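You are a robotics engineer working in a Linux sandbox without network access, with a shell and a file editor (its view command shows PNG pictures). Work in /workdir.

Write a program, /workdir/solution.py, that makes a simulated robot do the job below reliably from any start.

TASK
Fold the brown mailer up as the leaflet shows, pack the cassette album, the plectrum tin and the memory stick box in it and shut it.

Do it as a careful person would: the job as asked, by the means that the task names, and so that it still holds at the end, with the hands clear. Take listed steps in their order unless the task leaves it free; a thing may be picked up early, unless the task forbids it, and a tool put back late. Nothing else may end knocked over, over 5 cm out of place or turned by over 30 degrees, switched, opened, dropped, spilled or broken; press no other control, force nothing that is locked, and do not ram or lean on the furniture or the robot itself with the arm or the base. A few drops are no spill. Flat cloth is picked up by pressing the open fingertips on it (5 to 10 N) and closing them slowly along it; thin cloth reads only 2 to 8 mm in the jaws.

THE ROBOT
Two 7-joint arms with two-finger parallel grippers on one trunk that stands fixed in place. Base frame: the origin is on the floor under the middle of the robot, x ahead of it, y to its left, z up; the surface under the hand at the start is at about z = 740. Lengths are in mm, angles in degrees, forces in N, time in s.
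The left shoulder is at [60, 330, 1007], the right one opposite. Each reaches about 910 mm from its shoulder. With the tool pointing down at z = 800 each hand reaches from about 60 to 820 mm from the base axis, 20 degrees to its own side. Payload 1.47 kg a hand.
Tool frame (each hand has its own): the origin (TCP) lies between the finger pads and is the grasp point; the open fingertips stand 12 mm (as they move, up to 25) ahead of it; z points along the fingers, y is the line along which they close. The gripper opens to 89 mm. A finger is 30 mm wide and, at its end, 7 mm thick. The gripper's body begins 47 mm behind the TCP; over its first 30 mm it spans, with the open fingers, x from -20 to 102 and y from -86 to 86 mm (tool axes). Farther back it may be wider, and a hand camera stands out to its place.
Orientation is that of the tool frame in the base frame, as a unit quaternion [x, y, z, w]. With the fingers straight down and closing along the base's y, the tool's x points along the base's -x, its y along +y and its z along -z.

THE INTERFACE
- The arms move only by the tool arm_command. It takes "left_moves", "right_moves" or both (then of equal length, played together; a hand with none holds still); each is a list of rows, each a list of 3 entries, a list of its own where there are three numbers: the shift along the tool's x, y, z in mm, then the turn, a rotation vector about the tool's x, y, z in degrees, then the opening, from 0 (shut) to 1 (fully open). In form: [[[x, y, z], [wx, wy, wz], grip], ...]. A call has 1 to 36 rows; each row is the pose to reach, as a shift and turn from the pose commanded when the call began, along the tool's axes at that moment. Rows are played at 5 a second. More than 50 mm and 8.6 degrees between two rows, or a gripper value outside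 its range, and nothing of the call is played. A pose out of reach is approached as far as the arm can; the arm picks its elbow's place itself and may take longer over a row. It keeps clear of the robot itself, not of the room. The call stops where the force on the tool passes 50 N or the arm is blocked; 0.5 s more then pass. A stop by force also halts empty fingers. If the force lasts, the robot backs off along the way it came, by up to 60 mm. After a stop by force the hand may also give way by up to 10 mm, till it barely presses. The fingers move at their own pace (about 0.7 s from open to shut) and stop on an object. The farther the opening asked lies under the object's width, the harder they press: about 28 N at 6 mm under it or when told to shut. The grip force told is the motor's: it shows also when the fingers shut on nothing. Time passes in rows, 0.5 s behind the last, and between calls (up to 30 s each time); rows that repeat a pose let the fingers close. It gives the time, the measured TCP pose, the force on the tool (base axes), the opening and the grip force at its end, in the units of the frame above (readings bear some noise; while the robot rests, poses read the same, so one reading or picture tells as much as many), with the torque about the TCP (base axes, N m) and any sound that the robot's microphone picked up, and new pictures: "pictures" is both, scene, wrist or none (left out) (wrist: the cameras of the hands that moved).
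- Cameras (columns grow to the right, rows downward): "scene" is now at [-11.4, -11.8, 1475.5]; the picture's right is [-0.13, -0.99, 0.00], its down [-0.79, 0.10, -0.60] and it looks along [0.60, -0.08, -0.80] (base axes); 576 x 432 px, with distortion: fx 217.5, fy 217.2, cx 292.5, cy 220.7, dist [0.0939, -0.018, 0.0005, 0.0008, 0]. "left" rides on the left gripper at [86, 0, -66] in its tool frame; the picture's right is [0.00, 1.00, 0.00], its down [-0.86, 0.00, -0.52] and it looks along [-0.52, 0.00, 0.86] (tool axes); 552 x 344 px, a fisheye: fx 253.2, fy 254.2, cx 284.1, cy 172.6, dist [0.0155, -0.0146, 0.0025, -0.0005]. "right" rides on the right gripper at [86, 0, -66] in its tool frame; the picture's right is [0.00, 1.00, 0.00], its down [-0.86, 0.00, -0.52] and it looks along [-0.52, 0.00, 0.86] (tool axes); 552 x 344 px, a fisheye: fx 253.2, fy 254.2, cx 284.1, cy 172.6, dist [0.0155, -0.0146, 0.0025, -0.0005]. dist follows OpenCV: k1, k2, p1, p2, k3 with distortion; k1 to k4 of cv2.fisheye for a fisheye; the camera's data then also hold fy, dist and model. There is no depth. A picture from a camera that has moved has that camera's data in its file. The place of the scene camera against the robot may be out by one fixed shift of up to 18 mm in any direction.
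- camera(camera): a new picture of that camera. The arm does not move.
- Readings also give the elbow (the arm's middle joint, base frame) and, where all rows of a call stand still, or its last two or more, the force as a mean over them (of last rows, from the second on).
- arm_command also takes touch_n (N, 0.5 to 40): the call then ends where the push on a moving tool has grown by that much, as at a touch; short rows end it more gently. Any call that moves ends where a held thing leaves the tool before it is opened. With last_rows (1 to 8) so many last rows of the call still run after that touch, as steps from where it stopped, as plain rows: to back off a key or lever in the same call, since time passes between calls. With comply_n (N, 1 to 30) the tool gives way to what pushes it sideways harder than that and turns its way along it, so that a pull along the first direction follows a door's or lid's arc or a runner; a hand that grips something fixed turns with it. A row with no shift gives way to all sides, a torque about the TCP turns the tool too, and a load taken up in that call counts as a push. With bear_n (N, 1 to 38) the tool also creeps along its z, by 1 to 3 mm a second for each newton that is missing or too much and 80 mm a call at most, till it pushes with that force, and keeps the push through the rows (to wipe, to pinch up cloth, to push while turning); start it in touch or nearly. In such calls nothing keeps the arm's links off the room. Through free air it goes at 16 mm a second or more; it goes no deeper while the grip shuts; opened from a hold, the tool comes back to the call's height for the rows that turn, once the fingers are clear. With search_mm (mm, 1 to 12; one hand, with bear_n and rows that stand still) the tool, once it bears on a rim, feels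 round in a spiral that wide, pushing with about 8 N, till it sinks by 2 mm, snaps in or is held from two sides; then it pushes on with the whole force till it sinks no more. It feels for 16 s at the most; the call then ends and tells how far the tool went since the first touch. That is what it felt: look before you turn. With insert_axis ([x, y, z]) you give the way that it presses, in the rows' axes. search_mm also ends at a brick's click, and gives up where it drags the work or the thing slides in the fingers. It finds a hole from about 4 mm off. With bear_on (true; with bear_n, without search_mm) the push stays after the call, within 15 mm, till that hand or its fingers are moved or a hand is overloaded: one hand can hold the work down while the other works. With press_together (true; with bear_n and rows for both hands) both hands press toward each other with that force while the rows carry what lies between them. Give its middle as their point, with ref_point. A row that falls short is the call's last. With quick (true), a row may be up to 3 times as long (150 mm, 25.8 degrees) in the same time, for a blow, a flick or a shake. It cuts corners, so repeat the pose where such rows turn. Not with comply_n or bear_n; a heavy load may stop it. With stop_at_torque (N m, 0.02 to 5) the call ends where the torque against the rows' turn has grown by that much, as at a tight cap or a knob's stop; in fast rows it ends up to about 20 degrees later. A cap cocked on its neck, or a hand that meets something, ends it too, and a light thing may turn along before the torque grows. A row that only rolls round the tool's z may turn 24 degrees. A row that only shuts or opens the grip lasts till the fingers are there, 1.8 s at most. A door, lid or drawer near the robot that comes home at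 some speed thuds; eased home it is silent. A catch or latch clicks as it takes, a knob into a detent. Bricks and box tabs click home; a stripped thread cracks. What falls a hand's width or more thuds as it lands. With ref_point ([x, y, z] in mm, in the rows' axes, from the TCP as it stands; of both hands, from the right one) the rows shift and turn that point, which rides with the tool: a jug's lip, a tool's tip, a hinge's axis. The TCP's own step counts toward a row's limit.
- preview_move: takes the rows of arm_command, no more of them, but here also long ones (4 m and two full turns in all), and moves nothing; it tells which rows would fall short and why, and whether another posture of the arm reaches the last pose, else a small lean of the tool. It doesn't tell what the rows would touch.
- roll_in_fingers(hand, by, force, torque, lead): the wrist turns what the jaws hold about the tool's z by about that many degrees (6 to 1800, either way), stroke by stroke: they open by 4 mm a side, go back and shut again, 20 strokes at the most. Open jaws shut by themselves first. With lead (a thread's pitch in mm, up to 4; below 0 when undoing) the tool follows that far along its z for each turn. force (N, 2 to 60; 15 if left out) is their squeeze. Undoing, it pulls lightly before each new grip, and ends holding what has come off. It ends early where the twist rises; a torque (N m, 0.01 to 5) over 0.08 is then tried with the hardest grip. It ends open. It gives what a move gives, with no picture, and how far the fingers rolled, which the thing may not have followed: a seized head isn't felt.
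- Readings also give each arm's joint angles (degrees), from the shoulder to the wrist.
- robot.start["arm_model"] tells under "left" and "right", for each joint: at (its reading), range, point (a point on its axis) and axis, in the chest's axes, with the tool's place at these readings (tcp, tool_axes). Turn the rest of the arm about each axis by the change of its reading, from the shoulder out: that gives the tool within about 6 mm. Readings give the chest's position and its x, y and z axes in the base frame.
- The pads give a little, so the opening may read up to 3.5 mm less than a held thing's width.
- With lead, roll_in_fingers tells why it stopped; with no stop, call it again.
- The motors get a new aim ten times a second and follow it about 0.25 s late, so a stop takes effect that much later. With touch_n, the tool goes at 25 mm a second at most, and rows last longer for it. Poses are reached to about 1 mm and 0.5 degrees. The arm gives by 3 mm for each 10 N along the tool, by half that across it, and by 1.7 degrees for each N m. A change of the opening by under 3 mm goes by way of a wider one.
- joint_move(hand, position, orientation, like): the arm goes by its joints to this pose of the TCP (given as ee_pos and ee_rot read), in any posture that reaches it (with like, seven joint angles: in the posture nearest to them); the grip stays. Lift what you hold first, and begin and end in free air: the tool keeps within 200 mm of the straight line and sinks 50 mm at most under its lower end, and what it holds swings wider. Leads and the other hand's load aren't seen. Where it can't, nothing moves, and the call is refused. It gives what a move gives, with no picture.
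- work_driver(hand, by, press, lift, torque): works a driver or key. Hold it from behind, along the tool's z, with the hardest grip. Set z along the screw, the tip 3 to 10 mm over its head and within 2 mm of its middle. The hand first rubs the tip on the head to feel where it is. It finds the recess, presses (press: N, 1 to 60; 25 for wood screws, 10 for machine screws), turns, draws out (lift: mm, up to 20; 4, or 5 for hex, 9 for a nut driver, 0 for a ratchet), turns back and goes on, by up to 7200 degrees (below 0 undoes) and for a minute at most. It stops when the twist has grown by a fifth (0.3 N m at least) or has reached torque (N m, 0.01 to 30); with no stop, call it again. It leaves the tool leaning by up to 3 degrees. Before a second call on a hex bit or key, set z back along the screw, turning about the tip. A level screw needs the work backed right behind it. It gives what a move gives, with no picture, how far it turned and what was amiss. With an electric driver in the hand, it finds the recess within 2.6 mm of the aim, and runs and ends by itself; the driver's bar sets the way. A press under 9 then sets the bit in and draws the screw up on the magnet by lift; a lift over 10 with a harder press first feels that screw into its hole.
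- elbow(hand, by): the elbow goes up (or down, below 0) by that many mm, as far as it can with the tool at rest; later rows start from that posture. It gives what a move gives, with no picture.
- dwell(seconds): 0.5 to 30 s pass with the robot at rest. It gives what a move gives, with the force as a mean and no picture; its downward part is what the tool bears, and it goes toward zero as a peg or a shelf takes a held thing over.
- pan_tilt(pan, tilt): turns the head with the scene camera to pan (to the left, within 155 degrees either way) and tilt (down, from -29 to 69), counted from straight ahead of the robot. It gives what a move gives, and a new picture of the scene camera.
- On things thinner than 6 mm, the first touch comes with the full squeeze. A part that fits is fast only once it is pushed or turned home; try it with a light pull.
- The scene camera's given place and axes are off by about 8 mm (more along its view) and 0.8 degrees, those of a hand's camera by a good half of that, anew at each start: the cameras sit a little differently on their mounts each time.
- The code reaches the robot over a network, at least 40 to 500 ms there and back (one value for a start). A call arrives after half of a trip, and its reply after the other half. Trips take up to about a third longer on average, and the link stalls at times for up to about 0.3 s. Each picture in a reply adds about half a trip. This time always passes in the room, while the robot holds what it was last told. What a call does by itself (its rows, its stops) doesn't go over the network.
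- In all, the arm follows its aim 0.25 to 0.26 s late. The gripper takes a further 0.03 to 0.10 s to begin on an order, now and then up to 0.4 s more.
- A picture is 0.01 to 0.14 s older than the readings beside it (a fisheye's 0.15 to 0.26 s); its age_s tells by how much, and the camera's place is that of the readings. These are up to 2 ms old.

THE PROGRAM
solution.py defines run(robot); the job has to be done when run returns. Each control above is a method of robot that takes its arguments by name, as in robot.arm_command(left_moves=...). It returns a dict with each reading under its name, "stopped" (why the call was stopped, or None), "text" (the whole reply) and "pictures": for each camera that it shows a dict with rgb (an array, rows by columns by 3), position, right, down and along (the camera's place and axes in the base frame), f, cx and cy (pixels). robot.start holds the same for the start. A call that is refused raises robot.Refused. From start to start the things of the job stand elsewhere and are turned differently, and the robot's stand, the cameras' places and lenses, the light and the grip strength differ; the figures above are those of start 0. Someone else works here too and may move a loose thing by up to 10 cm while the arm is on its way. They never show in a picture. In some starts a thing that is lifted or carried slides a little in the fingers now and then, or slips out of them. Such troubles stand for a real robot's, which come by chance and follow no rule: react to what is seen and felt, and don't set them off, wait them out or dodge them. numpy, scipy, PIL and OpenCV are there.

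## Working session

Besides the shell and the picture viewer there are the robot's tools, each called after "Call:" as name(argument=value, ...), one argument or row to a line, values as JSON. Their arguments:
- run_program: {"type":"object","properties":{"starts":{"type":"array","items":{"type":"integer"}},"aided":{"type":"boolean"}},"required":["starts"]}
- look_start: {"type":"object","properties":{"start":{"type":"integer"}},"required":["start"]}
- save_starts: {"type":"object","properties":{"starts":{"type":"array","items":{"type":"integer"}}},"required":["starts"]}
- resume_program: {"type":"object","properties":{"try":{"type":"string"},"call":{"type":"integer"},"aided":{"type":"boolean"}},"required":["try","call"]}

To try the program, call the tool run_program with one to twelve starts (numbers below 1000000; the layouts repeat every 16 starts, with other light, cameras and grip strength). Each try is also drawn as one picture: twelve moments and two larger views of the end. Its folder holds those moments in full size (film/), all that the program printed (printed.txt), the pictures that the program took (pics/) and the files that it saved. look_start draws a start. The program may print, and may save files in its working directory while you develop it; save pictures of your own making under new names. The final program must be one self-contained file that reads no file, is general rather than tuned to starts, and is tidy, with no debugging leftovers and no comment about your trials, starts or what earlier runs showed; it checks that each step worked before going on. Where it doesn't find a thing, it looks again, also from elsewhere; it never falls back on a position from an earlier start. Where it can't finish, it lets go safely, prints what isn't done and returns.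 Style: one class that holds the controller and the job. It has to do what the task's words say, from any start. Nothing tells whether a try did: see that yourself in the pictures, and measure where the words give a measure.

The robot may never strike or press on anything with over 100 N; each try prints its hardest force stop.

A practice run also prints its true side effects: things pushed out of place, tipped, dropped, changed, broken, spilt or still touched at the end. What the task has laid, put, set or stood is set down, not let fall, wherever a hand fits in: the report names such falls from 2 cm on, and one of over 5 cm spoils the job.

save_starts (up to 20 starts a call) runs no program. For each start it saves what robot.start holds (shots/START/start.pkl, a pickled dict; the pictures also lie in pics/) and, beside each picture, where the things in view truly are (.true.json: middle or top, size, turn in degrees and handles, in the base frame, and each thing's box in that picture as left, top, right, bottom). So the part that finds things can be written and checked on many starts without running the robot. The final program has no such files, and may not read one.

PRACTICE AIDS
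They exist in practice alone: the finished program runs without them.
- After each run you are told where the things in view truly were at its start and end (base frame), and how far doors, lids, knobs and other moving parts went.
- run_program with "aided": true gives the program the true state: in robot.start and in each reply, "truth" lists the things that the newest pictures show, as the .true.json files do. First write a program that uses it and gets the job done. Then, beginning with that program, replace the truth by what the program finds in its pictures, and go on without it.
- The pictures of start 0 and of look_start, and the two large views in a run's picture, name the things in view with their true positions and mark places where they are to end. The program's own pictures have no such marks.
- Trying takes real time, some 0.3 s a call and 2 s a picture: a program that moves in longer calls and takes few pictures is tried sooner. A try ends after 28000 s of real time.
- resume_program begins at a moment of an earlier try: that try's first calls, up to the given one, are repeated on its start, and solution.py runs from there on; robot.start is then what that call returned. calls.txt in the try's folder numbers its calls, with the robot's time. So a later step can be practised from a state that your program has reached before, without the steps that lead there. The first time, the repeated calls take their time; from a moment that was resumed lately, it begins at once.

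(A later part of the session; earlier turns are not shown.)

View /workdir/v/a.png

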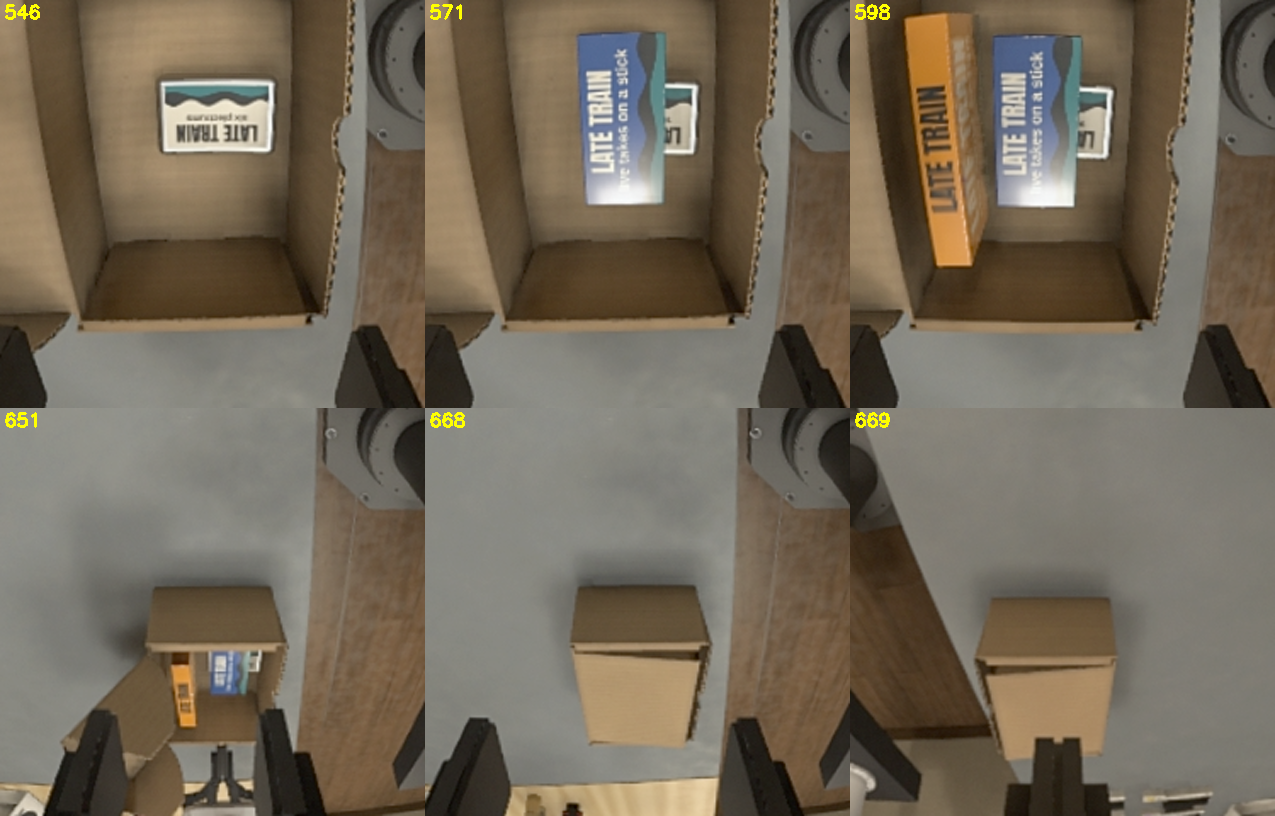

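```bash
cd /workdir; ls; wc -l src/*.py; cat final.sh; cat src/head.py
```

```text
__pycache__
cam.py
clear.py
d1.py
d2.py
d3.py
final.sh
g.py
kin.py
lib.py
m.py
mk.sh
mock.py
model.py
o1.py
o10.py
o11.py
o12.py
o13.py
o14.py
o15.py
o16.py
o17.py
o18.py
o19.py
o2.py
o3.py
o4.py
o5.py
o6.py
o7.py
o8.py
o9.py
off.py
old
ops.py
pics
r2.py
r3.py
reach.py
runs
shots
solution.py
src
start0
tools_view.py
v
x0.py
x1.py
x10.py
x11.py
x12.py
x13.py
x14.py
x15.py
x16.py
x2.py
x3.py
x4.py
x5.py
x6.py
x7.py
x8.py
x9.py
  262 src/arm.py
  108 src/dev.py
  139 src/head.py
  270 src/job.py
  132 src/lid.py
   70 src/optics.py
  171 src/pack.py
  137 src/place.py
  163 src/see.py
    4 src/tail.py
   67 src/things.py
   24 src/work.py
 1547 total
#!/bin/sh
cat src/head.py src/optics.py src/arm.py src/see.py src/place.py src/job.py src/things.py src/pack.py src/lid.py src/work.py src/tail.py | grep -v '^ *self\.note(' > solution.py
python3 -m py_compile solution.py; python3 -m pyflakes solution.py 2>/dev/null; grep -n "note\|truth" solution.py; awk 'length>120{print FILENAME": "FNR": "length}' solution.py; wc -l solution.py
"""Folds the brown mailer, packs the three things in it and shuts it.

Most places are given in the mailer's own frame: the origin lies on the table
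under the middle of the base panel, u runs to the right, v toward the lid and
w up. Lengths are in mm, angles in degrees, forces in N.
"""
from collections import Counter, defaultdict, namedtuple
from functools import partial
from itertools import product

import cv2
import numpy as np
from scipy.ndimage import binary_dilation, binary_opening
from scipy.optimize import least_squares
from scipy.spatial import cKDTree
from scipy.spatial.transform import Rotation

U, V, W = np.eye(3)
HAND = {1: 'right', -1: 'left'}          # the hand that works on each side
SIDE = {'right': 1, 'left': -1}
OPEN = 89.0                              # widest opening of the jaws
ALOFT = 105.0                            # height at which things are carried
CARD = 3.0                               # thickness of the card
MID = CARD / 2                           # the creases lie in its middle
WALL = 75.0                              # height of the walls
HALF_DEPTH = 56.5                        # creases of the front and back wall
CELL = 4.0                               # size of a cell in maps of the table
MAP = np.moveaxis(np.mgrid[100:1000:CELL, -700:700:CELL], 0, -1)
MOUNT_ERROR = {'scene': [15] * 3 + [1] * 3, 'left': [5] * 3 + [0.5] * 3, 'right': [5] * 3 + [0.5] * 3}
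SET_TIME = 5.0                           # a crease held this long keeps more of its fold
SURE = 0.28                              # the least quality of a thing's outline that is believed
DARK = 3.9                               # log brightness under which the grippers lie
# How far out from the middle the knuckles pass low over the table, along v.
SWEEP = (-125, -50, -25, 25, 50, 125, 175, 250), (205, 280, 345, 345, 280, 235, 192, 192)

# A way in which a thing rests: its size, its printed top face, its place in the
# box (u, v, turn, w), and the leans of the hand that may take it.
Stance = namedtuple('Stance', 'colour size face berth leans')
# A way to take a thing: the hand, its pose in the thing's frame, and the thing's pose in the box.
Grasp = namedtuple('Grasp', 'hand pose berth kind')
THINGS = {
    'plectrum tin': [Stance('white', (62, 42, 16), (53, 35), (0, -11, 90, 3), (8, 18, 28))],
    'memory stick box': [Stance('blue', (85, 40, 16), (84, 39), (0, -4, 0, 19), (4, 18, 32))],
    'cassette album': [Stance('orange', (109, 17, 69), (109, 17), (0, 35, 0, 3), (4, 16, 28)),
                       Stance('orange', (109, 69, 17), (109, 69), (0, 0, 0, 35), (4, 18, 32))]}


class Mishap(Exception):
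    """A step has not gone as it should."""


def sin(degrees):
    return np.sin(np.radians(degrees))


def cos(degrees):
    return np.cos(np.radians(degrees))


def unit(vector):
    vector = np.asarray(vector, float)
    return vector / np.linalg.norm(vector)


def rot(axis, degrees):
    return Rotation.from_rotvec(unit(axis) * np.radians(degrees)).as_matrix()


def pose(position, rotation):
    matrix = np.eye(4)
    matrix[:3, :3], matrix[:3, 3] = rotation, position
    return matrix


def apply(matrix, points):
    return np.asarray(points, float) @ matrix[:3, :3].T + matrix[:3, 3]


def tool(camera, toward=U, lean=0.0):
    """Tool axes: fingers down, wrist leaning one way, hand camera on one side."""
    z = -sin(lean) * unit(toward) - cos(lean) * W
    x = unit(camera - z * (z @ camera))
    return np.column_stack([x, np.cross(z, x), z])


def ahead(opening):
    """How far the fingertips stand ahead of the TCP."""
    return np.sqrt(55 ** 2 - (opening / 2 - 9) ** 2) - 29.9


def crease(point, axis, degrees):
    turn, point = rot(axis, degrees), np.array([*point, MID])
    return pose(point - turn @ point, turn)


def panels(folds):
    """Each panel's placement and flat outline for a dict of fold angles."""
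    def angle(name):
        return folds.get(name, 0.0)

    def mirrored(points, s, f=1):
        return [(s * u, f * v) for u, v in points]

    def strip(half, near, far):
        return [(-half, near), (half, near), (half, far), (-half, far)]

    ear = [(85, 60), (133, 60), (137, 64), (137, 114), (112, 128), (85, 130)]
    wing = [(77, 133), (97, 138), (118, 150), (133, 165), (144.5, 181), (144.5, 211), (77, 234)]
    flap = [(73.5, 241.5), (73.5, 290), (67, 305), (52, 311.5)]
    found = {'base': (np.eye(4), strip(88, -HALF_DEPTH, HALF_DEPTH))}
    for f, wall in ((-1, 'front'), (1, 'back')):
        place = crease((0, f * HALF_DEPTH), f * U, angle(wall))
        found[wall] = place, strip(85, f * HALF_DEPTH, f * (HALF_DEPTH + WALL))
        for s, side in HAND.items():
            name = f'{side} {wall} ear'
            found[name] = place @ crease((s * 85, 0), -s * V, angle(name)), mirrored(ear, s, f)
    lid = found['back'][0] @ crease((0, 131.5), U, angle('lid'))
    found['lid'] = lid, strip(77, 131.5, 241.5)
    found['flap'] = lid @ crease((0, 241.5), U, angle('flap')), flap + mirrored(flap[::-1], -1)
    for s, side in HAND.items():
        roll = angle(f'{side} roll') / 2
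        outer = crease((s * 88.2, 0), -s * V, angle(f'{side} outer'))
        top = outer @ crease((s * 163.3, 0), -s * V, roll)
        found[f'{side} wing'] = (lid @ crease((s * 77, 0), -s * V, angle(f'{side} wing')),
                                 mirrored(wing, s))
        found[f'{side} outer'] = outer, mirrored([(88, -58), (163.3, -58), (163.3, 58), (88, 58)], s)
        found[f'{side} top'] = top, mirrored([(163.3, -54), (170.1, -54), (170.1, 54), (163.3, 54)], s)
        found[f'{side} inner'] = (top @ crease((s * 170.1, 0), -s * V, roll),
                                  mirrored([(170.1, -54), (244, -51), (244, 51), (170.1, 54)], s))
    return found


def against(folds, name, u, v, axes, gap=0.0):
    """Where the shut fingertips stand to touch a panel's outer face at (u, v)."""
    place = panels(folds)[name][0]
    normal = -place[:3, 2]
    x, y, z = np.abs(axes.T @ normal)
    return apply(place, [u, v, 0]) + normal * (15 * x + max(4 * y, 7 * y - 2 * z) + gap)
```

```bash
cd /workdir; cat src/pack.py src/work.py src/tail.py
```

```text
    # --------------------------------------------------------------- packing

    def plan_grasp(self, stance, place, room):
        """The hand, its pose in the thing's own frame, and the thing's pose in the box that suit best.

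        The hand leans along the thing, with its camera on the raised side.
        """
        u, v, turn, w = stance.berth
        options = []
        for hand, lean, end in product(SIDE, stance.leans, (1, -1)):
            axes = tool(end * U, -end * U, lean)
            height = stance.size[2] - min(stance.size[2] - 3, 20) + 15 * sin(lean)
            grasp = pose(height * W - ahead(stance.size[1]) * axes[:, 2], axes)
            pick = place @ grasp
            span = np.linalg.norm(pick[:3, 3] + 60 * W - 240 * pick[:3, 2] - self.shoulder(hand))
            if not 225 < span < 720:
                continue
            joints, miss = self.posture(hand, pick)
            camera = apply(pick, [100, 0, -50])
            cell = np.clip(np.round((camera[:2] - MAP[0, 0]) / CELL), 0, np.array(room.shape) - 1).astype(int)
            near_box = np.all(np.abs(apply(np.linalg.inv(self.frame), camera) - [0, 90, 0]) < [115, 190, 170])
            cost = (30 * miss + lean + max(0, span - 650) + max(0, 310 - span) / 2 + max(0, 35 - room[tuple(cell)]) * 2
                    + 150 * near_box + max(0, SIDE[hand] * pick[1, 3] - 100) + abs(joints[2]) / 2
                    + 60 * self.tried[stance, hand, lean, end])
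            rim_reach = ((WALL + CARD - w - height) * sin(lean) + 20) / cos(lean)
            for half in (0, 180):
                berth = level(u, v, turn + half, w)
                if (np.abs(apply(berth, -end * rim_reach * U))[:2] < [74, 50]).all():
                    there, miss = self.inverse(hand, self.frame @ berth @ grasp, joints)
                    swing = abs((heading(self.frame @ berth) - heading(place) + 180) % 360 - 180)
                    limits = np.abs(np.array([joints, there])[..., None] - self.model[hand]['range'])
                    options.append((cost + 30 * miss + swing / 5 + 3 * max(0, swing - 140)
                                    + np.maximum(0, 20 - limits).sum(), Grasp(hand, grasp, berth, (stance, hand, lean, end))))
        if not options or min(cost for cost, _ in options) > 500:
            raise Mishap('a thing lies out of reach')
        self.note('grasp', *[x for o in sorted(options, key=lambda option: option[0])[:2] for x in (o[0], *o[1].kind[1:])])
        return min(options, key=lambda option: option[0])[1]

    def hover(self, hand, goal, opening):
        """Brings a hand to a pose over something, by the air unless it is nearly there."""
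        if np.abs(self.aim[hand] - goal)[:3].dot([200, 200, 200, 1]).max() > 130:
            self.park(HAND[-SIDE[hand]])
            self.lift(hand)
            self.fly(hand, self.within_reach(hand, raised(goal, self.frame[2, 3] + self.clear + 25 - goal[2, 3])))
        self.move(hand, [goal], opening, step=20, rest=2)

    def candidates(self, name):
        """Stances and places in which a thing may lie on the table, as seen from several sides."""
        for out, camera in ((400, 'scene'), (250, 'scene'), (400, 'right'), (400, 'left')):
            for hand in SIDE:
                self.park(hand, out)
            view = self.view(camera)
            if camera == 'scene':
                room = self.surroundings(view)[0]
            for stance, place in self.spot(view, name):
                yield stance, place, room

    def home_in(self, name, stance, place, room):
        """Comes down over a thing, looking at it on the way; gives its stance and place and the grasp."""
        for rise in (130, 55):
            grasp = self.plan_grasp(stance, place, room)
            self.tried[grasp.kind] += 1
            for _ in range(3):
                goal = raised(place @ grasp.pose, rise)
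                self.hover(grasp.hand, self.within_reach(grasp.hand, goal) if rise > 100 else goal,
                           min(stance.size[1] + 24, OPEN))
                view, before = self.view(grasp.hand), place
                fits = [(*self.outline(view, each, place, rise / 3, rise / 3), each) for each in THINGS[name]]
                quality, place, seen = max(fits, key=lambda fit: fit[0])
                if quality < SURE or seen is not stance and rise < 100:
                    raise Mishap(f'the {name} is not as it was seen')
                stance = seen
                if rise > 100 or np.linalg.norm(place[:3, 3] - before[:3, 3]) < 6:
                    break
            self.tried[grasp.kind] -= 1
        return stance, place, grasp

    def find(self, name):
        """Brings a hand over a thing on the table, ready to take it."""
        for candidate in self.candidates(name):
            try:
                return self.home_in(name, *candidate)
            except Mishap as mishap:
                print(f'looking for the {name}: {mishap}')
        raise Mishap(f'the {name} was not found')

    def pick(self, hand, width, goal):
        """Goes down round a thing and closes the fingers on it."""
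        self.move(hand, [raised(goal, 28)], step=10)
        if self.move(hand, [goal], step=4, rest=2, touch_n=6):
            raise Mishap('the fingers came down on something')
        self.set_jaws(hand, width - 9)
        self.note('picked', self.last[f'{hand}_opening'], self.last[f'{hand}_grasp_force'], self.force(hand))
        if not -4.5 < self.last[f'{hand}_opening'] - width < 2.5:
            raise Mishap('the fingers did not close on the thing')
        self.carried = hand, width

    def carry(self, poses, step=22, **options):
        """Moves the held thing; tells whether it touched something. Where it slips out, that is a mishap."""
        hand, width = self.carried
        stopped = self.move(hand, poses, step=step, rest=1, **options)
        if self.last[f'{hand}_opening'] < width - 5 or stopped and 'left the tool' in self.last['stopped']:
            self.carried = None
            raise Mishap('the thing slipped out of the fingers')
        return stopped

    def set_down(self, goal, leeway):
        """Lowers the held thing until it stands and lets go, unless it is held up higher than the leeway."""
        def short():
            return self.measured(hand)[2, 3] - goal[2, 3]

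        hand, width = self.carried
        if not self.carry([raised(goal, 14)], 5, touch_n=4):
            self.carry([raised(goal, -22)], 1.5, touch_n=3)
        self.note('down', short(), self.force(hand), self.last[f'{hand}_opening'])
        if 5 < short() < 35:
            self.carry([goal], 1.5, touch_n=10)
            self.note('firmer', short(), self.force(hand), self.last[f'{hand}_opening'])
        if short() > leeway:
            return False
        self.carried = None
        self.set_jaws(hand, width + 8)
        self.move(hand, [raised(self.aim[hand], 30)], step=6)
        return True

    def fetch(self, name):
        """Finds a thing on the table, carries it round the lid and sets it down in the box."""
        def aloft(u, v):
            return self.frame @ level(u, v, heading(grasp.berth), ALOFT) @ grasp.pose

        stance, place, grasp = self.find(name)
        self.tried[grasp.kind] += 1
        source, side = place @ grasp.pose, np.sign(apply(np.linalg.inv(self.frame), place[:3, 3])[0])
        self.pick(grasp.hand, stance.size[1], source)
        self.carry([raised(source, ALOFT), aloft(185 * side, -10)])
        self.note('carried', self.last[f'{grasp.hand}_opening'], self.force(grasp.hand))
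        for _ in range(2):
            self.look()
            self.carry([aloft(85 * side, -10), aloft(*grasp.berth[:2, 3])])
            if self.set_down(self.frame @ grasp.berth @ grasp.pose, 20):
                return
            self.carry([aloft(*grasp.berth[:2, 3]), aloft(185 * side, -10)])
        self.carry([raised(source, ALOFT)])
        self.set_down(source, ALOFT)

    def packed(self, name):
        """Looks into the box from above; tells whether a thing's colour shows there."""
        stance = THINGS[name][0]
        s = min(HAND, key=lambda s: np.linalg.norm(self.homeward(HAND[s], -40 * s * U)))
        self.hover(HAND[s], self.at([-40 * s, 0, 150], tool(s * U), OPEN), OPEN)
        view = self.view(HAND[s])
        grid = apply(self.frame, np.moveaxis(np.mgrid[-78:79:2, -54:55:2, 30:31][..., 0], 0, -1))
        seen = self.coloured(view, stance.colour, grid, np.ones(grid.shape[:2], bool))
        if stance.colour == 'white':
            seen &= sample(view['brown'], project(view, grid)) < 0.55
        self.note('packed', name, 4 * seen.sum())
        return 4 * seen.sum() > 0.18 * np.prod(stance.face)

    def pack(self, name):
        """Puts a thing in the box, as often as it takes to see it there."""
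        for _ in range(6):
            try:
                self.fetch(name)
            except Mishap as mishap:
                print(f'packing the {name}: {mishap}')
                self.withdraw()
                self.look()
            if self.packed(name):
                return
        raise Mishap(f'the {name} is not in the box')

    # --------------------------------------------------------------- the job

    def give_up(self):
        """Lets go of everything and takes the hands out of the way, as far as that can be done."""
        for step in (self.withdraw, *(partial(self.park, hand) for hand in SIDE)):
            try:
                step()
            except Mishap as mishap:
                print(f'clearing the hands: {mishap}')

    def work(self):
        """Does the steps in their order; where one fails, lets go and says what is left."""
        steps = {'lay the blank ready': self.place_blank, 'fold the mailer up': self.fold_box,
                 **{f'pack the {name}': partial(self.pack, name) for name in THINGS},
                 'shut the mailer': self.close_box}
        for index, step in enumerate(steps.values()):
            try:
                step()
            except Mishap as mishap:
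                print(f"Stopped, as {mishap}. Not done: {', '.join(list(steps)[index:])}.")
                self.give_up()
                return
        print('The mailer is folded, packed and shut.')


def run(robot):
    MailerJob(robot).work()
```

```bash
cd /workdir; cat src/lid.py; cat x16.py; cat src/dev.py
```

```text
    # --------------------------------------------------------------- closing

    def tilt(self):
        """How far the lid leans forward from the upright."""
        return self.folds['back'] + self.folds['lid'] - 90

    def on_lid(self, name, point, tilt, flap=0.0):
        """Where a point of the lid or of its flap lies at this tilt; a closing lid may draw the back wall upright."""
        back = np.interp(tilt, [0, 40], [self.folds['back'], 90])
        return apply(panels({'back': back, 'lid': tilt + 90 - back, 'flap': flap})[name][0], point)

    def hold_box(self, s):
        """Holds the box down by the outer edge of a side wall, clear of the wing's way."""
        self.hold_down(HAND[s], [97 * s, -10, WALL - 7], tool(s * U, s * U, 27), 5 * s * U)

    def back_off(self, hand, opening):
        """Opens the jaws and draws the hand back along its fingers."""
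        self.set_jaws(hand, opening)
        self.move(hand, [self.aim[hand] @ pose(-60 * W, np.eye(3))], step=15)

    def raise_lid(self, s):
        """Pinches a wing and swings the lid up by it; the hand turns with the lid."""
        def pinch(turn):
            return self.frame @ pose(self.on_lid('lid', [76.5 * s, 193, 43], start + turn),
                                     tool(V, -V, max(-10, start + 55) + turn))

        hand, start = HAND[s], self.tilt()
        self.let_go()
        self.park(HAND[-s])
        above = np.linalg.inv(self.frame) @ pinch(0) @ pose(-30 * W, np.eye(3))
        self.approach(hand, above[:3, 3], above[:3, :3], 40)
        self.move(hand, [pinch(0)], step=8, rest=1)
        self.set_jaws(hand, 0)
        if self.last[f'{hand}_opening'] < 1.5:
            raise Mishap('the fingers missed the wing')
        self.note('pinch', self.last[f'{hand}_opening'], self.force(hand))
        self.move(hand, [pinch(turn) for turn in np.linspace(0, min(55, -8 - start), 15)[1:]], rest=6)
        self.note('raised', self.force(hand))
        self.back_off(hand, 40)
        self.folds['lid'] += 23

    def bend_flap(self, s):
        """Pinches the flap and carries it back, so that it folds against the lid."""
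        def pinch(tilt, flap):
            return self.at(self.on_lid('flap', [25 * s, 281.5, MID], tilt, flap), tool(-s * U, -V, tilt + flap), 3)

        hand = HAND[s]
        self.hold_box(-s)
        tip = self.on_lid('flap', [25 * s, 311.5, 0], self.tilt(), self.folds['flap'])
        self.approach(hand, tip - 25 * W - 14 * V, tool(-s * U, -V, 5), 80)
        self.move(hand, [pinch(-5, 0)], step=8)
        self.set_jaws(hand, 0)
        if self.last[f'{hand}_opening'] < 1.5:
            raise Mishap('the fingers missed the flap')
        self.note('pinch', self.last[f'{hand}_opening'], self.force(hand))
        self.move(hand, [pinch(*pair) for pair in np.linspace((-5, 0), (-78, 113), 24)[1:]], rest=6)
        self.note('peak', self.force(hand), self.force(HAND[-s]), look=True)
        self.move(hand, [pinch(*pair) for pair in np.linspace((-78, 113), (-20, 60), 14)[1:]], rest=3)
        self.note('returned', self.force(hand), self.force(HAND[-s]))
        self.back_off(hand, 40)
        self.folds.update(lid=-28, flap=57)

    def shut_lid(self, s, opening=66):
        """Leads the flap into the box with one finger and presses the lid home with the other."""
        def straddle(tilt, flap):
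            axes = tool(-s * U, -V, np.interp(tilt, [20, 60], [0, 22]))
            v, finger = (np.interp(tilt + flap, [70, 110], pair) for pair in ((297, 290), (7, 0)))
            rearward = axes[:, 1] * np.sign(axes[1, 1])
            return self.on_lid('flap', [25 * s, v, 0], tilt, flap) + (finger + opening / 2) * rearward, axes

        hand = HAND[s]
        self.hold_box(-s)
        start, rest = self.tilt(), self.folds['flap']
        self.approach(hand, *straddle(start - 8, rest), opening)
        keys = [start, (start + 45) / 2 + 5, max(45, start + 10)], [rest, min(rest + 10, 115), 115]
        self.move(hand, [self.at(*straddle(tilt, np.interp(tilt, *keys)), opening)
                         for tilt in np.linspace(start - 8, 60, 50)], step=8, rest=3)
        self.note('led', self.force(hand), self.fingertip(hand), look=True)
        drop = self.fingertip(hand)[2] + opening / 2 * sin(22) - (WALL + CARD + 1)
        self.move(hand, [self.shifted(hand, -24 * V), self.shifted(hand, -24 * V - drop * W)], step=3, rest=4)
        self.note('down', self.force(hand), self.fingertip(hand), look=True)
        self.load(hand, 10 * W)
        self.wait(2 * SET_TIME)
        self.note('pressed', self.force(hand), self.fingertip(hand), look=True)
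        self.move(hand, [self.shifted(hand, 10 * W - 3 * V)], step=3)
        self.lift(hand)
        self.let_go()
        self.folds.update(lid=90, flap=88)

    def square_up(self):
        """Squeezes the shut box between the hands, so that its front and back wall stand upright."""
        def beside(s, gap):
            return np.array([28, s * (HALF_DEPTH + MID + 13 + gap), 68]), tool(s * U, s * U, 20)

        for s, hand in HAND.items():
            self.approach(hand, *beside(s, 20))
        self.move_both({hand: [self.at(*beside(s, -3))] for s, hand in HAND.items()}, step=1.5, touch_n=15)
        self.note('squeezed', *[x for h in SIDE for x in (self.force(h), self.fingertip(h))], look=True)
        self.move_both({hand: [self.at(*beside(s, 10))] for s, hand in HAND.items()}, step=3)

    def press_tops(self):
        """Presses the tops of both side walls level."""
        for s, hand in HAND.items():
            self.approach(hand, np.array([82.5 * s, 0, WALL + 12]), tool(V))
        self.move_both({hand: [self.shifted(hand, -8 * W)] for hand in SIDE}, step=2, rest=3)
        for push, hand in product((12, 24, 34), SIDE):
            self.load(hand, push * W)
        self.note('tops', *[x for h in SIDE for x in (self.force(h), self.fingertip(h))])
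        self.move_both({hand: [raised(self.measured(hand), 20)] for hand in SIDE}, step=3)

    def close_box(self):
        """Raises the lid, bends its flap and shuts it, with the hand that stands more to the side of it."""
        def awkward(s):
            home = self.homeward(HAND[s], 150 * V)
            return max(0, 38 - np.degrees(np.arctan2(s * home[0], -home[1] - 150))) + max(0, np.linalg.norm(home) - 640) / 5

        s = min(HAND, key=awkward)
        self.note('hand', s, awkward(1), awkward(-1))
        self.clear = 275
        self.achieve('raising the lid', partial(self.raise_lid, s), {'back': (75, 95), 'lid': (-110, 20)},
                     lambda: self.tilt() > -52, 5)
        self.achieve('bending the flap', partial(self.bend_flap, s), {'lid': (-90, 30), 'flap': (-20, 100)},
                     lambda: self.folds['flap'] > 42)
        self.achieve('shutting the lid', partial(self.shut_lid, s), {'lid': (-60, 95), 'flap': (20, 120)},
                     lambda: self.tilt() > 85)
        self.achieve('squaring the box', self.square_up, {'front': (75, 95), 'back': (75, 95), 'lid': (70, 100)},
                     lambda: min(self.folds['front'], self.folds['back']) > 88, 1, False)
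        self.press_tops()
        self.look({'lid': (40, 100)})
        if self.tilt() < 85:
            raise Mishap('the lid did not stay shut')

def print(*a,loud=False):
    builtins.print(*a,file=LOG,flush=True)
    if loud or isinstance(a[0],str) and a[0][0].isalpha(): builtins.print(*a)
def run(robot):
    j=Dev(robot); j.quiet=j.quiet+('height','slid','grasp','pry','top')
    j.restore('086_start24',313); j.base=313; j.grip['right']=76
    j.place_blank=lambda: None
    j.work()

import builtins
LOG=open('log.txt','w')
def print(*a,loud=False):
    builtins.print(*a,file=LOG,flush=True)
    if loud: builtins.print(*a)
np.set_printoptions(precision=1,suppress=True,linewidth=200)
NAMES={'front wall':'front','back wall':'back','tuck flap':'flap','lid flap':'flap'}
class Spy:
    v=False
    def __init__(s,r): s.r=r; s.n=0; s.start=r.start; s.Refused=r.Refused
    def __getattr__(s,k):
        f=getattr(s.r,k)
        def g(**kw):
            s.n+=1; r=f(**kw)
            if Spy.v and 'left_force' in r: print('   .',s.n,k,'+'.join(a[:1] for a in kw if 'moves' in a) or kw.get('hand','')[:1],'L',np.array(r['left_force']),np.array(r['left_ee_pos']),'R',np.array(r['right_force']))
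            for l in r.get('text','').split('\n'):
                if 'out of reach' in l or 'fell short' in l or 'click' in l or 'thud' in l or 'sound' in l: print('  !',s.n,l[:150])
            return r
        return g
class Dev(MailerJob):
    cams=('scene',); piv=()
    def __init__(s,robot):
        super().__init__(Spy(robot)); s.truth={k:dict(centre=[0,0,0],yaw=0,tilt=0) for k in ('brown mailer',*THINGS)}; s.take(robot.start)
        for h in SIDE:
            o=robot.start[h+'_opening']; s.grip[h]=0.0 if o<5 else OPEN if o>87 else o
    def take(s,r):
        s.fresh={t['name'].replace('brown mailer ',''):t for t in r.get('truth',[]) or []}
        for t in r.get('truth',[]) or []: s.truth[t['name'].replace('brown mailer ','')]=t
    def true_folds(s):
        f={}
        for k,t in s.truth.items():
            if 'now' not in t: continue
            k=NAMES.get(k,k).replace('lid wing','wing').replace('outer wall','outer')
            if 'inner wall' in k or 'wall top' in k: f[k+' x']=t['now']; k=k.split()[0]+' roll'; f[k]=f.get(k,0)+t['now']
            else: f[k]=t['now']
        return f
    def peek(s,tag='',cams=('scene',)):
        old=s.true_folds()
        P={}
        for c in cams:
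            s.take(s.robot.camera(camera=c))
            P.update({k:apply(np.linalg.inv(s.frame),s.fresh[k]['pivot'])[1:].round() for k in s.piv if k in s.fresh})
        if P: print('      ',P)
        m=s.truth['brown mailer']; f=s.true_folds()
        print(s.robot.n,tag,'t=%.0f'%s.last['t'],m['centre'],m['yaw'],m['tilt'],{''.join(w[0] for w in k.split()):round(v,1) for k,v in sorted(f.items()) if abs(v-old.get(k,0))>0.5})
    def locate(s,tag='',cams=('scene',)):
        s.peek(tag,cams); m=s.truth['brown mailer']; s.folds=s.true_folds()
        yaw=m['yaw']
        s.frame=pose([*m['centre'][:2],740],rot(W,yaw))
    def note(s,*a,look=False):
        print(s.robot.n,*[np.round(x,1) if not isinstance(x,str) else x for x in a])
        if look: s.peek('   ',s.cams)
    records=[]
    def view(s,camera):
        r=s.robot.camera(camera=camera); s.take(r)
        s.shots.append((camera,r['pictures'][camera],r.get('truth'))); return s.prepared(camera,r['pictures'][camera])
    shots=[]; base=0
    def record(s,tag):
        import pickle
        s.records.append(dict(tag=tag,shots=s.shots,frame=s.frame.copy(),mounts=dict(s.mounts),folds=dict(s.folds),call=s.robot.n+s.base,aim=dict(s.aim),seated=set(s.seated))); s.shots=[]
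        pickle.dump([{**r,'shots':[]} for r in s.records],open('records.pkl','wb'))
        if len(s.records)>1: s.records[-2]['shots']=[]
    def err(s,tag):
        m=s.truth['brown mailer']; print(s.robot.n,tag,'t=%.0f'%s.last['t'],'err',np.r_[s.frame[:2,3]-m['centre'][:2],heading(s.frame)-m['yaw']])
    def tlook(s,tag,park=True):
        if park:
            for h in SIDE: s.park(h)
        old=s.true_folds()
        for c in MOUNT_ERROR: s.view(c)
        s.record(tag); m=s.truth['brown mailer']; f=s.folds=s.true_folds()
        print(s.robot.n,tag,'t=%.0f'%s.last['t'],m['centre'],m['yaw'],m['tilt'],{''.join(w[0] for w in k.split())+k[-1]*(k=='flap'):round(v,1) for k,v in sorted(f.items()) if abs(v-old.get(k,0))>1 and k[-1]!='x'})
        s.frame=level(*m['centre'][:2],m['yaw'],s.frame[2,3])
    def note(s,*a,look=False):
        if a[0]=='look':
            s.record('look'); s.records[-1]['ranges']=a[2]; m=s.truth['brown mailer']
            T=s.truth; s.truth={t['name'].replace('brown mailer ',''):t for _,_,L in s.records[-1]['shots'] for t in L or []}; f=s.true_folds(); s.truth=T
            if not f:
                if a[2] or a[1]<0.25: print(s.robot.n,'LOOK t=%.0f q=%.2f'%(s.last['t'],a[1]),np.r_[s.frame[:2,3],heading(s.frame)],' '.join('%s=%.0f'%(''.join(w[0] for w in k.split())+k[-1]*(k=='flap'),s.folds[k]) for k in a[2]))
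                return
            if not a[2] and a[1]>0.25 and np.abs(np.r_[s.frame[:2,3]-m['centre'][:2],heading(s.frame)-m['yaw']]).max()<1.8: return
            print(s.robot.n,'LOOK t=%.0f q=%.2f'%(s.last['t'],a[1]),np.r_[s.frame[:2,3],heading(s.frame)],'err',np.r_[s.frame[:2,3]-m['centre'][:2],heading(s.frame)-m['yaw']],'tilt %d'%m['tilt'] if m['tilt'] else '',
                  ' '.join('%s=%.0f%s'%(''.join(w[0] for w in k.split())+k[-1]*(k=='flap'),s.folds[k],'(%.0f)'%f[k] if k in f else '') for k in a[2]))
            return
        if a[0]=='outline':
            t=[t for k,t in s.truth.items() if k in THINGS and THINGS[k][0].colour==a[2].colour]; P=a[5]
            if a[1]!='scene' or a[3]*a[4]>0.15:
                print(s.robot.n,'  seen',a[1],a[2].colour,a[2].size[2],'%d/%d'%(100*a[3],100*a[4]),(np.linalg.inv(s.frame)@P)[:3,3],*[('err',np.r_[P[:3,3]+a[2].size[2]/2*W-t[0]['centre'],(heading(P)-t[0]['yaw']+90)%180-90].round(1).tolist(),t[0]['tilt'])] if t and t[0]['centre'][2] else '')
            if a[1]!='scene': s.record('outline'); s.records[-1]['fit']=(tuple(a[2]),P)
            return
        if a[0] in s.quiet: return
        print(s.robot.n,*[np.round(x,1) if not isinstance(x,str) else x for x in a])
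        if look and s.peeking: s.peek('   ',s.cams)
    peeking=False
    quiet=('before','a','b','open','off','nudge','held','half','back','behind')
    def restore(s,path,call):
        import pickle
        r=[r for r in pickle.load(open('/workdir/runs/'+path+'/records.pkl','rb')) if r['call']<=call][-1]
        s.frame,s.mounts,s.folds=r['frame'],r['mounts'],defaultdict(float,r['folds'])
        s.seated=r.get('seated',set())
        s.holding={h for h in SIDE if s.force(h)[2]>10}
        for h in s.holding: s.aim[h]=r.get('aim',s.aim)[h]

    def hinges(s,tag,cams=('scene','left','right'),only=('left','back','front')):
        T={}
        for c in cams: T.update({t['name'].replace('brown mailer ',''):t for t in s.robot.camera(camera=c)['truth']})
        s.truth.update(T)
        print(s.robot.n,tag,*[x for h in ('left','right') for x in (s.force(h),s.fingertip(h))],'%.1f/%.0f'%(s.last['left_opening'],s.last['left_grasp_force']),' '.join('%s=%.1f'%(''.join(w[0] for w in k.split()),t['now']) for k,t in sorted(T.items()) if 'now' in t and k.split()[0] in only and 'wing' not in k),loud=True)
```

```bash
cd /workdir; cat src/job.py
```

```text
    # --------------------------------------------------------------- folding

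    def pry(self, hand, hinge, out, length, axes, angle=42):
        """Raises a flat panel by pushing the fingertips against its free edge."""
        def edge(radius, slope):
            return self.at(hinge + out * (radius * cos(slope) + 15) + (radius * sin(slope) + 0.3) * W, axes)

        self.approach(hand, hinge + out * (length + 22) + 7 * W, axes)
        radius = length - 4
        self.move(hand, [edge(length + 6, -0.5), edge(length, -0.5), edge(radius, 0)], step=2, rest=4)
        for _ in range(3):
            missing = 10.5 - self.force(hand) @ out
            if missing < 1.2:
                break
            radius -= min(4.0, 0.7 * missing)
            self.move(hand, [edge(radius, 0)], step=2, rest=4)
        self.note('pry', radius - length, self.force(hand), self.fingertip(hand))
        self.move(hand, [edge(radius, slope) for slope in np.linspace(0, angle, 31)[1:]], rest=5)
        self.note('top', self.force(hand), self.fingertip(hand))
        self.move(hand, [self.shifted(hand, out * (length * (1 - cos(angle)) + 14))], step=8)

    def fold_over(self, hand, hinge, out, length, axes, start, peak, press=0):
        """Pushes a raised panel over to the peak angle, holds it there and lets it come back."""
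        below = min(0.2 * length, max(3.0, length * sin(start)))

        def beside(angle):
            height = max(1.0, length * sin(angle) + MID - below * (1 - angle / 600))
            return self.at(hinge + out * (length * cos(angle) + MID * sin(angle) + 14.5) + height * W, axes)

        def upon(angle, gap=0.0):
            along, normal = out * cos(angle) + W * sin(angle), out * sin(angle) - W * cos(angle)
            return self.at(hinge + MID * W + 0.8 * length * along + (MID + gap) * normal + 15 * out, axes)

        first = hinge + out * (length + 22) + 4 * W
        if np.linalg.norm(self.fingertip(hand) - first) > length:
            self.approach(hand, first, axes)
        else:
            self.move(hand, [self.at(first, axes)], step=12)
        self.move(hand, [beside(angle) for angle in np.linspace(8, 85, 12)]
                  + [upon(angle) for angle in np.linspace(95, peak, 9)], step=8, rest=4)
        if press:
            self.note('before', self.force(hand), self.fingertip(hand), look=True)
            self.load(hand, press * W)
        self.wait(SET_TIME)
        self.note('peak', self.force(hand), self.fingertip(hand), look=True)
        self.move(hand, [upon(angle, 2) for angle in np.linspace(peak, 78, 8)], step=12)
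        self.lift(hand)

    def fold_wing(self, s):
        hinge, held = np.array([77.0 * s, 194, 0]), np.array([-22 * s, 158, CARD])
        lean = np.clip((np.linalg.norm(self.homeward(HAND[s], hinge - 22 * s * U)) - 665) / 3, 0, 25)
        axes = tool(s * U, -V, lean)
        self.hold_down(HAND[-s], held, tool(V, self.homeward(HAND[-s], held), 28), -3 * s * U)
        hinge[2] += 7 * sin(lean)
        if self.folds[f'{HAND[s]} wing'] < 12:
            self.pry(HAND[s], hinge, s * U, 67.5, axes)
        self.fold_over(HAND[s], hinge, s * U, 67.5, axes, 17, 164)

    def pry_front(self):
        self.hold_down('left', [0, 5, CARD], tool(V, V / 3 - U, 28), 4 * V)
        self.pry('right', np.array([20, -HALF_DEPTH, 0]), -V, WALL, tool(V))

    def on_wing(self, s, back, lid):
        """The pose of a hand that has pinched a wing by its root, straight from above, and moves with the lid."""
        slope = self.folds['back'] + self.folds['lid']
        root = apply(panels({'back': back, 'lid': lid})['lid'][0], [77 * s, 158, CARD + 1 + 15 * abs(sin(slope))])
        return self.at(root, rot(U, back + lid - slope) @ tool(V), 3)

    def swing(self, s, first, last):
        """The poses in which a hand on a wing swings the back wall and keeps the lid level."""
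        return [self.on_wing(s, angle, -min(angle, 137))
                for angle in np.linspace(first, last, 2 + int(abs(last - first) / 6))]

    def draw_back(self, s, angle):
        """Pinches a wing and draws the back wall to an angle by it."""
        hand, back, lid = HAND[s], self.folds['back'], self.folds['lid']
        self.approach(hand, apply(panels(self.folds)['lid'][0], [75 * s, 158, 0]) + 55 * W, tool(V), 40)
        self.move(hand, [self.on_wing(s, back, lid)], step=6, rest=2)
        self.set_jaws(hand, 0)
        if self.last[f'{hand}_opening'] < 1.5:
            raise Mishap('the fingers missed the wing')
        self.move(hand, [self.on_wing(s, back, each) for each in np.linspace(lid, -back, 5)]
                  + self.swing(s, back, angle), rest=2)

    def swing_back(self, s, peak, end):
        """Folds the back wall over to the peak angle, holds it there, brings it back and lets go."""
        self.draw_back(s, peak)
        self.wait(SET_TIME)
        self.note('peak', self.force(HAND[s]), self.fingertip(HAND[s]))
        self.move(HAND[s], self.swing(s, peak, end), rest=4)
        self.load(HAND[s], W)
        self.set_jaws(HAND[s], 40)

    def nearer_wing(self):
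        return min(HAND, key=lambda s: np.linalg.norm(self.homeward(HAND[s], [77 * s, 158, 0])))

    def raise_back(self):
        s = self.nearer_wing()
        held = np.array([-40 * s, -37, CARD])
        self.hold_down(HAND[-s], held, tool(-s * U, self.homeward(HAND[-s], held), 28))
        self.swing_back(s, 163, 92)
        self.folds.update(back=78, lid=-86)

    def hold_side(self, s):
        """Holds the mailer by a flat side wall, with the fingers apart so that it cannot turn."""
        self.hold_down(HAND[s], [140 * s, 0, CARD], tool(s * U, s * U, 25), opening=76)

    def hold_base(self, s):
        self.hold_down(HAND[s], [25 * s, -5, CARD], tool(V, s * U - 0.4 * V, 13), 2 * s * U)

    def raise_front(self):
        self.hold_side(-1)
        self.fold_over('right', np.array([-30, -HALF_DEPTH, 0]), -V, WALL, tool(V), 17, 152, 14)
        self.folds['front'] = 86

    def tuck_ear(self, s, f):
        """Sweeps the ear of a standing wall round into the box.

        The push begins low down: a higher one would tip the wall and wedge the ear.
        """
        hand, wall = HAND[s], 'back' if f > 0 else 'front'
        name, (top, lean) = f'{hand} {wall} ear', (18, 35) if f > 0 else (31, 14)
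        axes = tool(V, s * U, lean)

        def touching(angle, gap=0.0):
            height = np.interp(angle, [45, 85], [6.5 + 7 * sin(lean), top])
            if angle < 0:
                return np.array([s * (125 + 0.3 * angle), f * (HALF_DEPTH + 16.5 - 52 * sin(angle)), height + 1])
            return against({wall: self.folds[wall], name: angle}, name, s * np.interp(angle, [45, 85], [125, 121]),
                           f * (HALF_DEPTH + height), axes, gap)

        self.hold_side(-s)
        start, peak = min(self.folds[name] - 20, 20), 146 if self.folds[name] < 30 else 155
        self.approach(hand, touching(max(start, -70)) + 4 * f * V, axes)
        self.move(hand, [self.at(touching(angle), axes) for angle in np.arange(peak, start, -10)[::-1]],
                  step=10, rest=2)
        self.wait(SET_TIME)
        self.note('peak', self.force(hand), self.force(HAND[-s]), self.last[f'{HAND[-s]}_opening'])
        self.move(hand, [self.at(touching(angle, 1), axes) for angle in np.linspace(peak, 85, 7)[1:]], step=12)

    def straighten_front(self):
        """Nudges the front wall upright again; its crease then keeps it there."""
        axes = tool(V, -U, 10)
        self.hold_side(1)
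        self.approach('left', np.array([-65, -HALF_DEPTH - 48, 50]), axes)
        self.move('left', [self.at([-65, -HALF_DEPTH - 12, 50], axes)], step=6, rest=3)
        self.move('left', [self.shifted('left', -15 * V)], step=6)

    def straighten_back(self):
        s = -1 if np.linalg.norm(self.homeward('left', [-77, 100, 0])) < 620 else self.nearer_wing()
        self.hold_side(-s)
        self.swing_back(s, 102, 94)

    def hold_for_side(self, s, lifting):
        """Holds the mailer from the far side: by the finished wall, else by the base or the flat wall."""
        if self.rolled(-s):
            self.hold_down(HAND[-s], [-85 * s, -10, WALL + CARD], tool(-s * U, -s * U, 25))
        elif lifting:
            self.hold_base(-s)
        else:
            self.hold_side(-s)

    def rolled(self, s):
        return s in self.seated and self.folds[f'{HAND[s]} outer'] > 82

    def pry_side(self, s):
        self.hold_for_side(s, lifting=True)
        self.pry(HAND[s], np.array([166.7 * s, 0, 0]), s * U, 77.3, tool(s * U), 55)

    def roll_side(self, s):
        """Stands a side wall up, rolls its inner wall over the ears and pinches it home."""
        hand, heard = HAND[s], self.clicks

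        def touching(outer, roll, along, opening, lean):
            place = panels({f'{hand} outer': outer, f'{hand} roll': roll})[f'{hand} inner'][0]
            slope = outer + roll
            axes = rot(U, np.interp(slope, [90, 170], [0, 20])) @ tool(V, s * U, lean)
            if slope < 90:
                point = apply(place, [244 * s, -10, 0]) - (74 - along) * W
                point[2] = max(point[2], 4)
            else:
                point = apply(place, [(170 + along) * s, -10, 0])
            point[2] += 15 * axes[2, 0] * np.interp(slope, [180, 250], [1, 0])
            back = np.interp(slope, [130, 180, 200], [5, 3, 0])
            outward = axes[:, 1] * np.sign(s * axes[0, 1])
            return self.at(point + (back + opening / 2) * outward, axes, opening)

        def play(keys, count, **options):
            keys = np.array(keys, float)
            rows = np.column_stack([np.interp(np.linspace(0, len(keys) - 1, count), range(len(keys)), column)
                                    for column in keys.T])
            rows[:, 3] = 4 * np.round(rows[:, 3] / 4)
            return self.move(hand, [touching(*row) for row in rows], rows[:, 3], step=12, **options)

        self.hold_for_side(s, lifting=False)
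        self.approach(hand, np.array([260 * s, -10, 5]), tool(V, s * U, 20))
        play([(0, 10, 44, 0, 20), (0, 26, 44, 0, 20), (12, 39, 44, 0, 20), (30, 46, 46, 0, 20), (45, 48, 50, 0, 20)], 16)
        play([(45, 48, 50, 0, 20), (70, 52, 52, 16, 12), (91, 58, 52, 36, 5), (91, 74, 51, 52, 0), (91, 89, 50, 64, 0)], 24)
        for first in (0, 60, 75):
            keys = [(90, 90 + down, 50, 12 - down / 30 + 50 * cos(down), 0) for down in range(first, 91, 15)]
            if not play(keys, 3 * len(keys), rest=3):
                break
        self.note('d', self.force(hand), self.force(HAND[-s]), self.last[f'{hand}_opening'], self.last[f'{hand}_grasp_force'], look=True)
        self.seat_tabs(s, heard)
        self.folds.update({f'{hand} outer': 90, f'{hand} roll': 180})

    def seat_tabs(self, s, heard):
        """With a rolled wall between the jaws, presses its top with the palm until the tabs click.

        The ear of a leaning back wall props that top up; then the other hand draws the wall upright.
        """
        hand, helper = HAND[s], HAND[-s]

        def press(*pushes):
            for push in pushes:
                self.load(hand, push * W)
                self.note('load', self.force(hand), self.fingertip(hand), self.last[f'{hand}_opening'], self.force(helper))
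                if self.clicks > heard:
                    self.seated.add(s)
                    break
            self.move(hand, [pose(self.measured(hand)[:3, 3], self.aim[hand][:3, :3])], step=5)
            return s in self.seated

        self.move(hand, [self.shifted(hand, -6 * W)], step=2, rest=4)
        if not press(24, 31):
            self.let_go()
            self.draw_back(-s, 92)
            for opening in (8, 3, 8):
                self.set_jaws(hand, opening)
                if press(24, 31, 37, 42):
                    break
                self.set_jaws(hand, 0)
            self.load(helper, W)
            self.set_jaws(helper, 40)
            self.lift(helper)
        self.set_jaws(hand, 44)

    def fold_box(self):
        """Folds the flat blank into an open box."""
        def stands(name, least):
            return lambda: self.folds[name] >= least

        ears = {wall: {f'{hand} {wall} ear': (-45, 10) for hand in SIDE} for wall in ('front', 'back')}
        for s, hand in HAND.items():
            name = f'{hand} wing'
            self.achieve(f'folding the {name}', partial(self.fold_wing, s), {name: (0, 130)}, stands(name, 78))
        self.achieve('lifting the front wall', self.pry_front, {'front': (0, 50)}, stands('front', 9))
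        self.achieve('raising the back wall', self.raise_back,
                     {'back': (0, 110), 'lid': (-120, 30), 'flap': (-25, 25), **ears['back']},
                     lambda: self.folds['back'] > 62 and self.folds['lid'] < -62)
        self.achieve('raising the front wall', self.raise_front, {'front': (0, 115), **ears['front']},
                     stands('front', 70))
        for s, hand in HAND.items():
            for f, wall in ((-1, 'front'), (1, 'back')):
                name = f'{hand} {wall} ear'
                self.achieve(f'turning the {name} in', partial(self.tuck_ear, s, f),
                             {wall: (55, 105), name: (-45, 125)}, stands(name, 62))
        self.achieve('straightening the front wall', self.straighten_front, {'front': (55, 110)},
                     stands('front', 84), 2, needed=False)
        self.achieve('straightening the back wall', self.straighten_back, {'back': (55, 110), 'lid': (-115, -55)},
                     stands('back', 79), 2, needed=False)
        for s in (-1, 1):
            outer, roll = f'{HAND[s]} outer', f'{HAND[s]} roll'
            self.achieve(f'lifting the {HAND[s]} wall', partial(self.pry_side, s), {roll: (0, 70)}, stands(roll, 14))
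            self.achieve(f'rolling the {HAND[s]} wall', partial(self.roll_side, s),
                         {outer: (0, 100), 'back': (70, 100), 'front': (70, 100)},
                         partial(self.rolled, s), 1)
        self.let_go()
        self.look({'lid': (-120, -40)})
```

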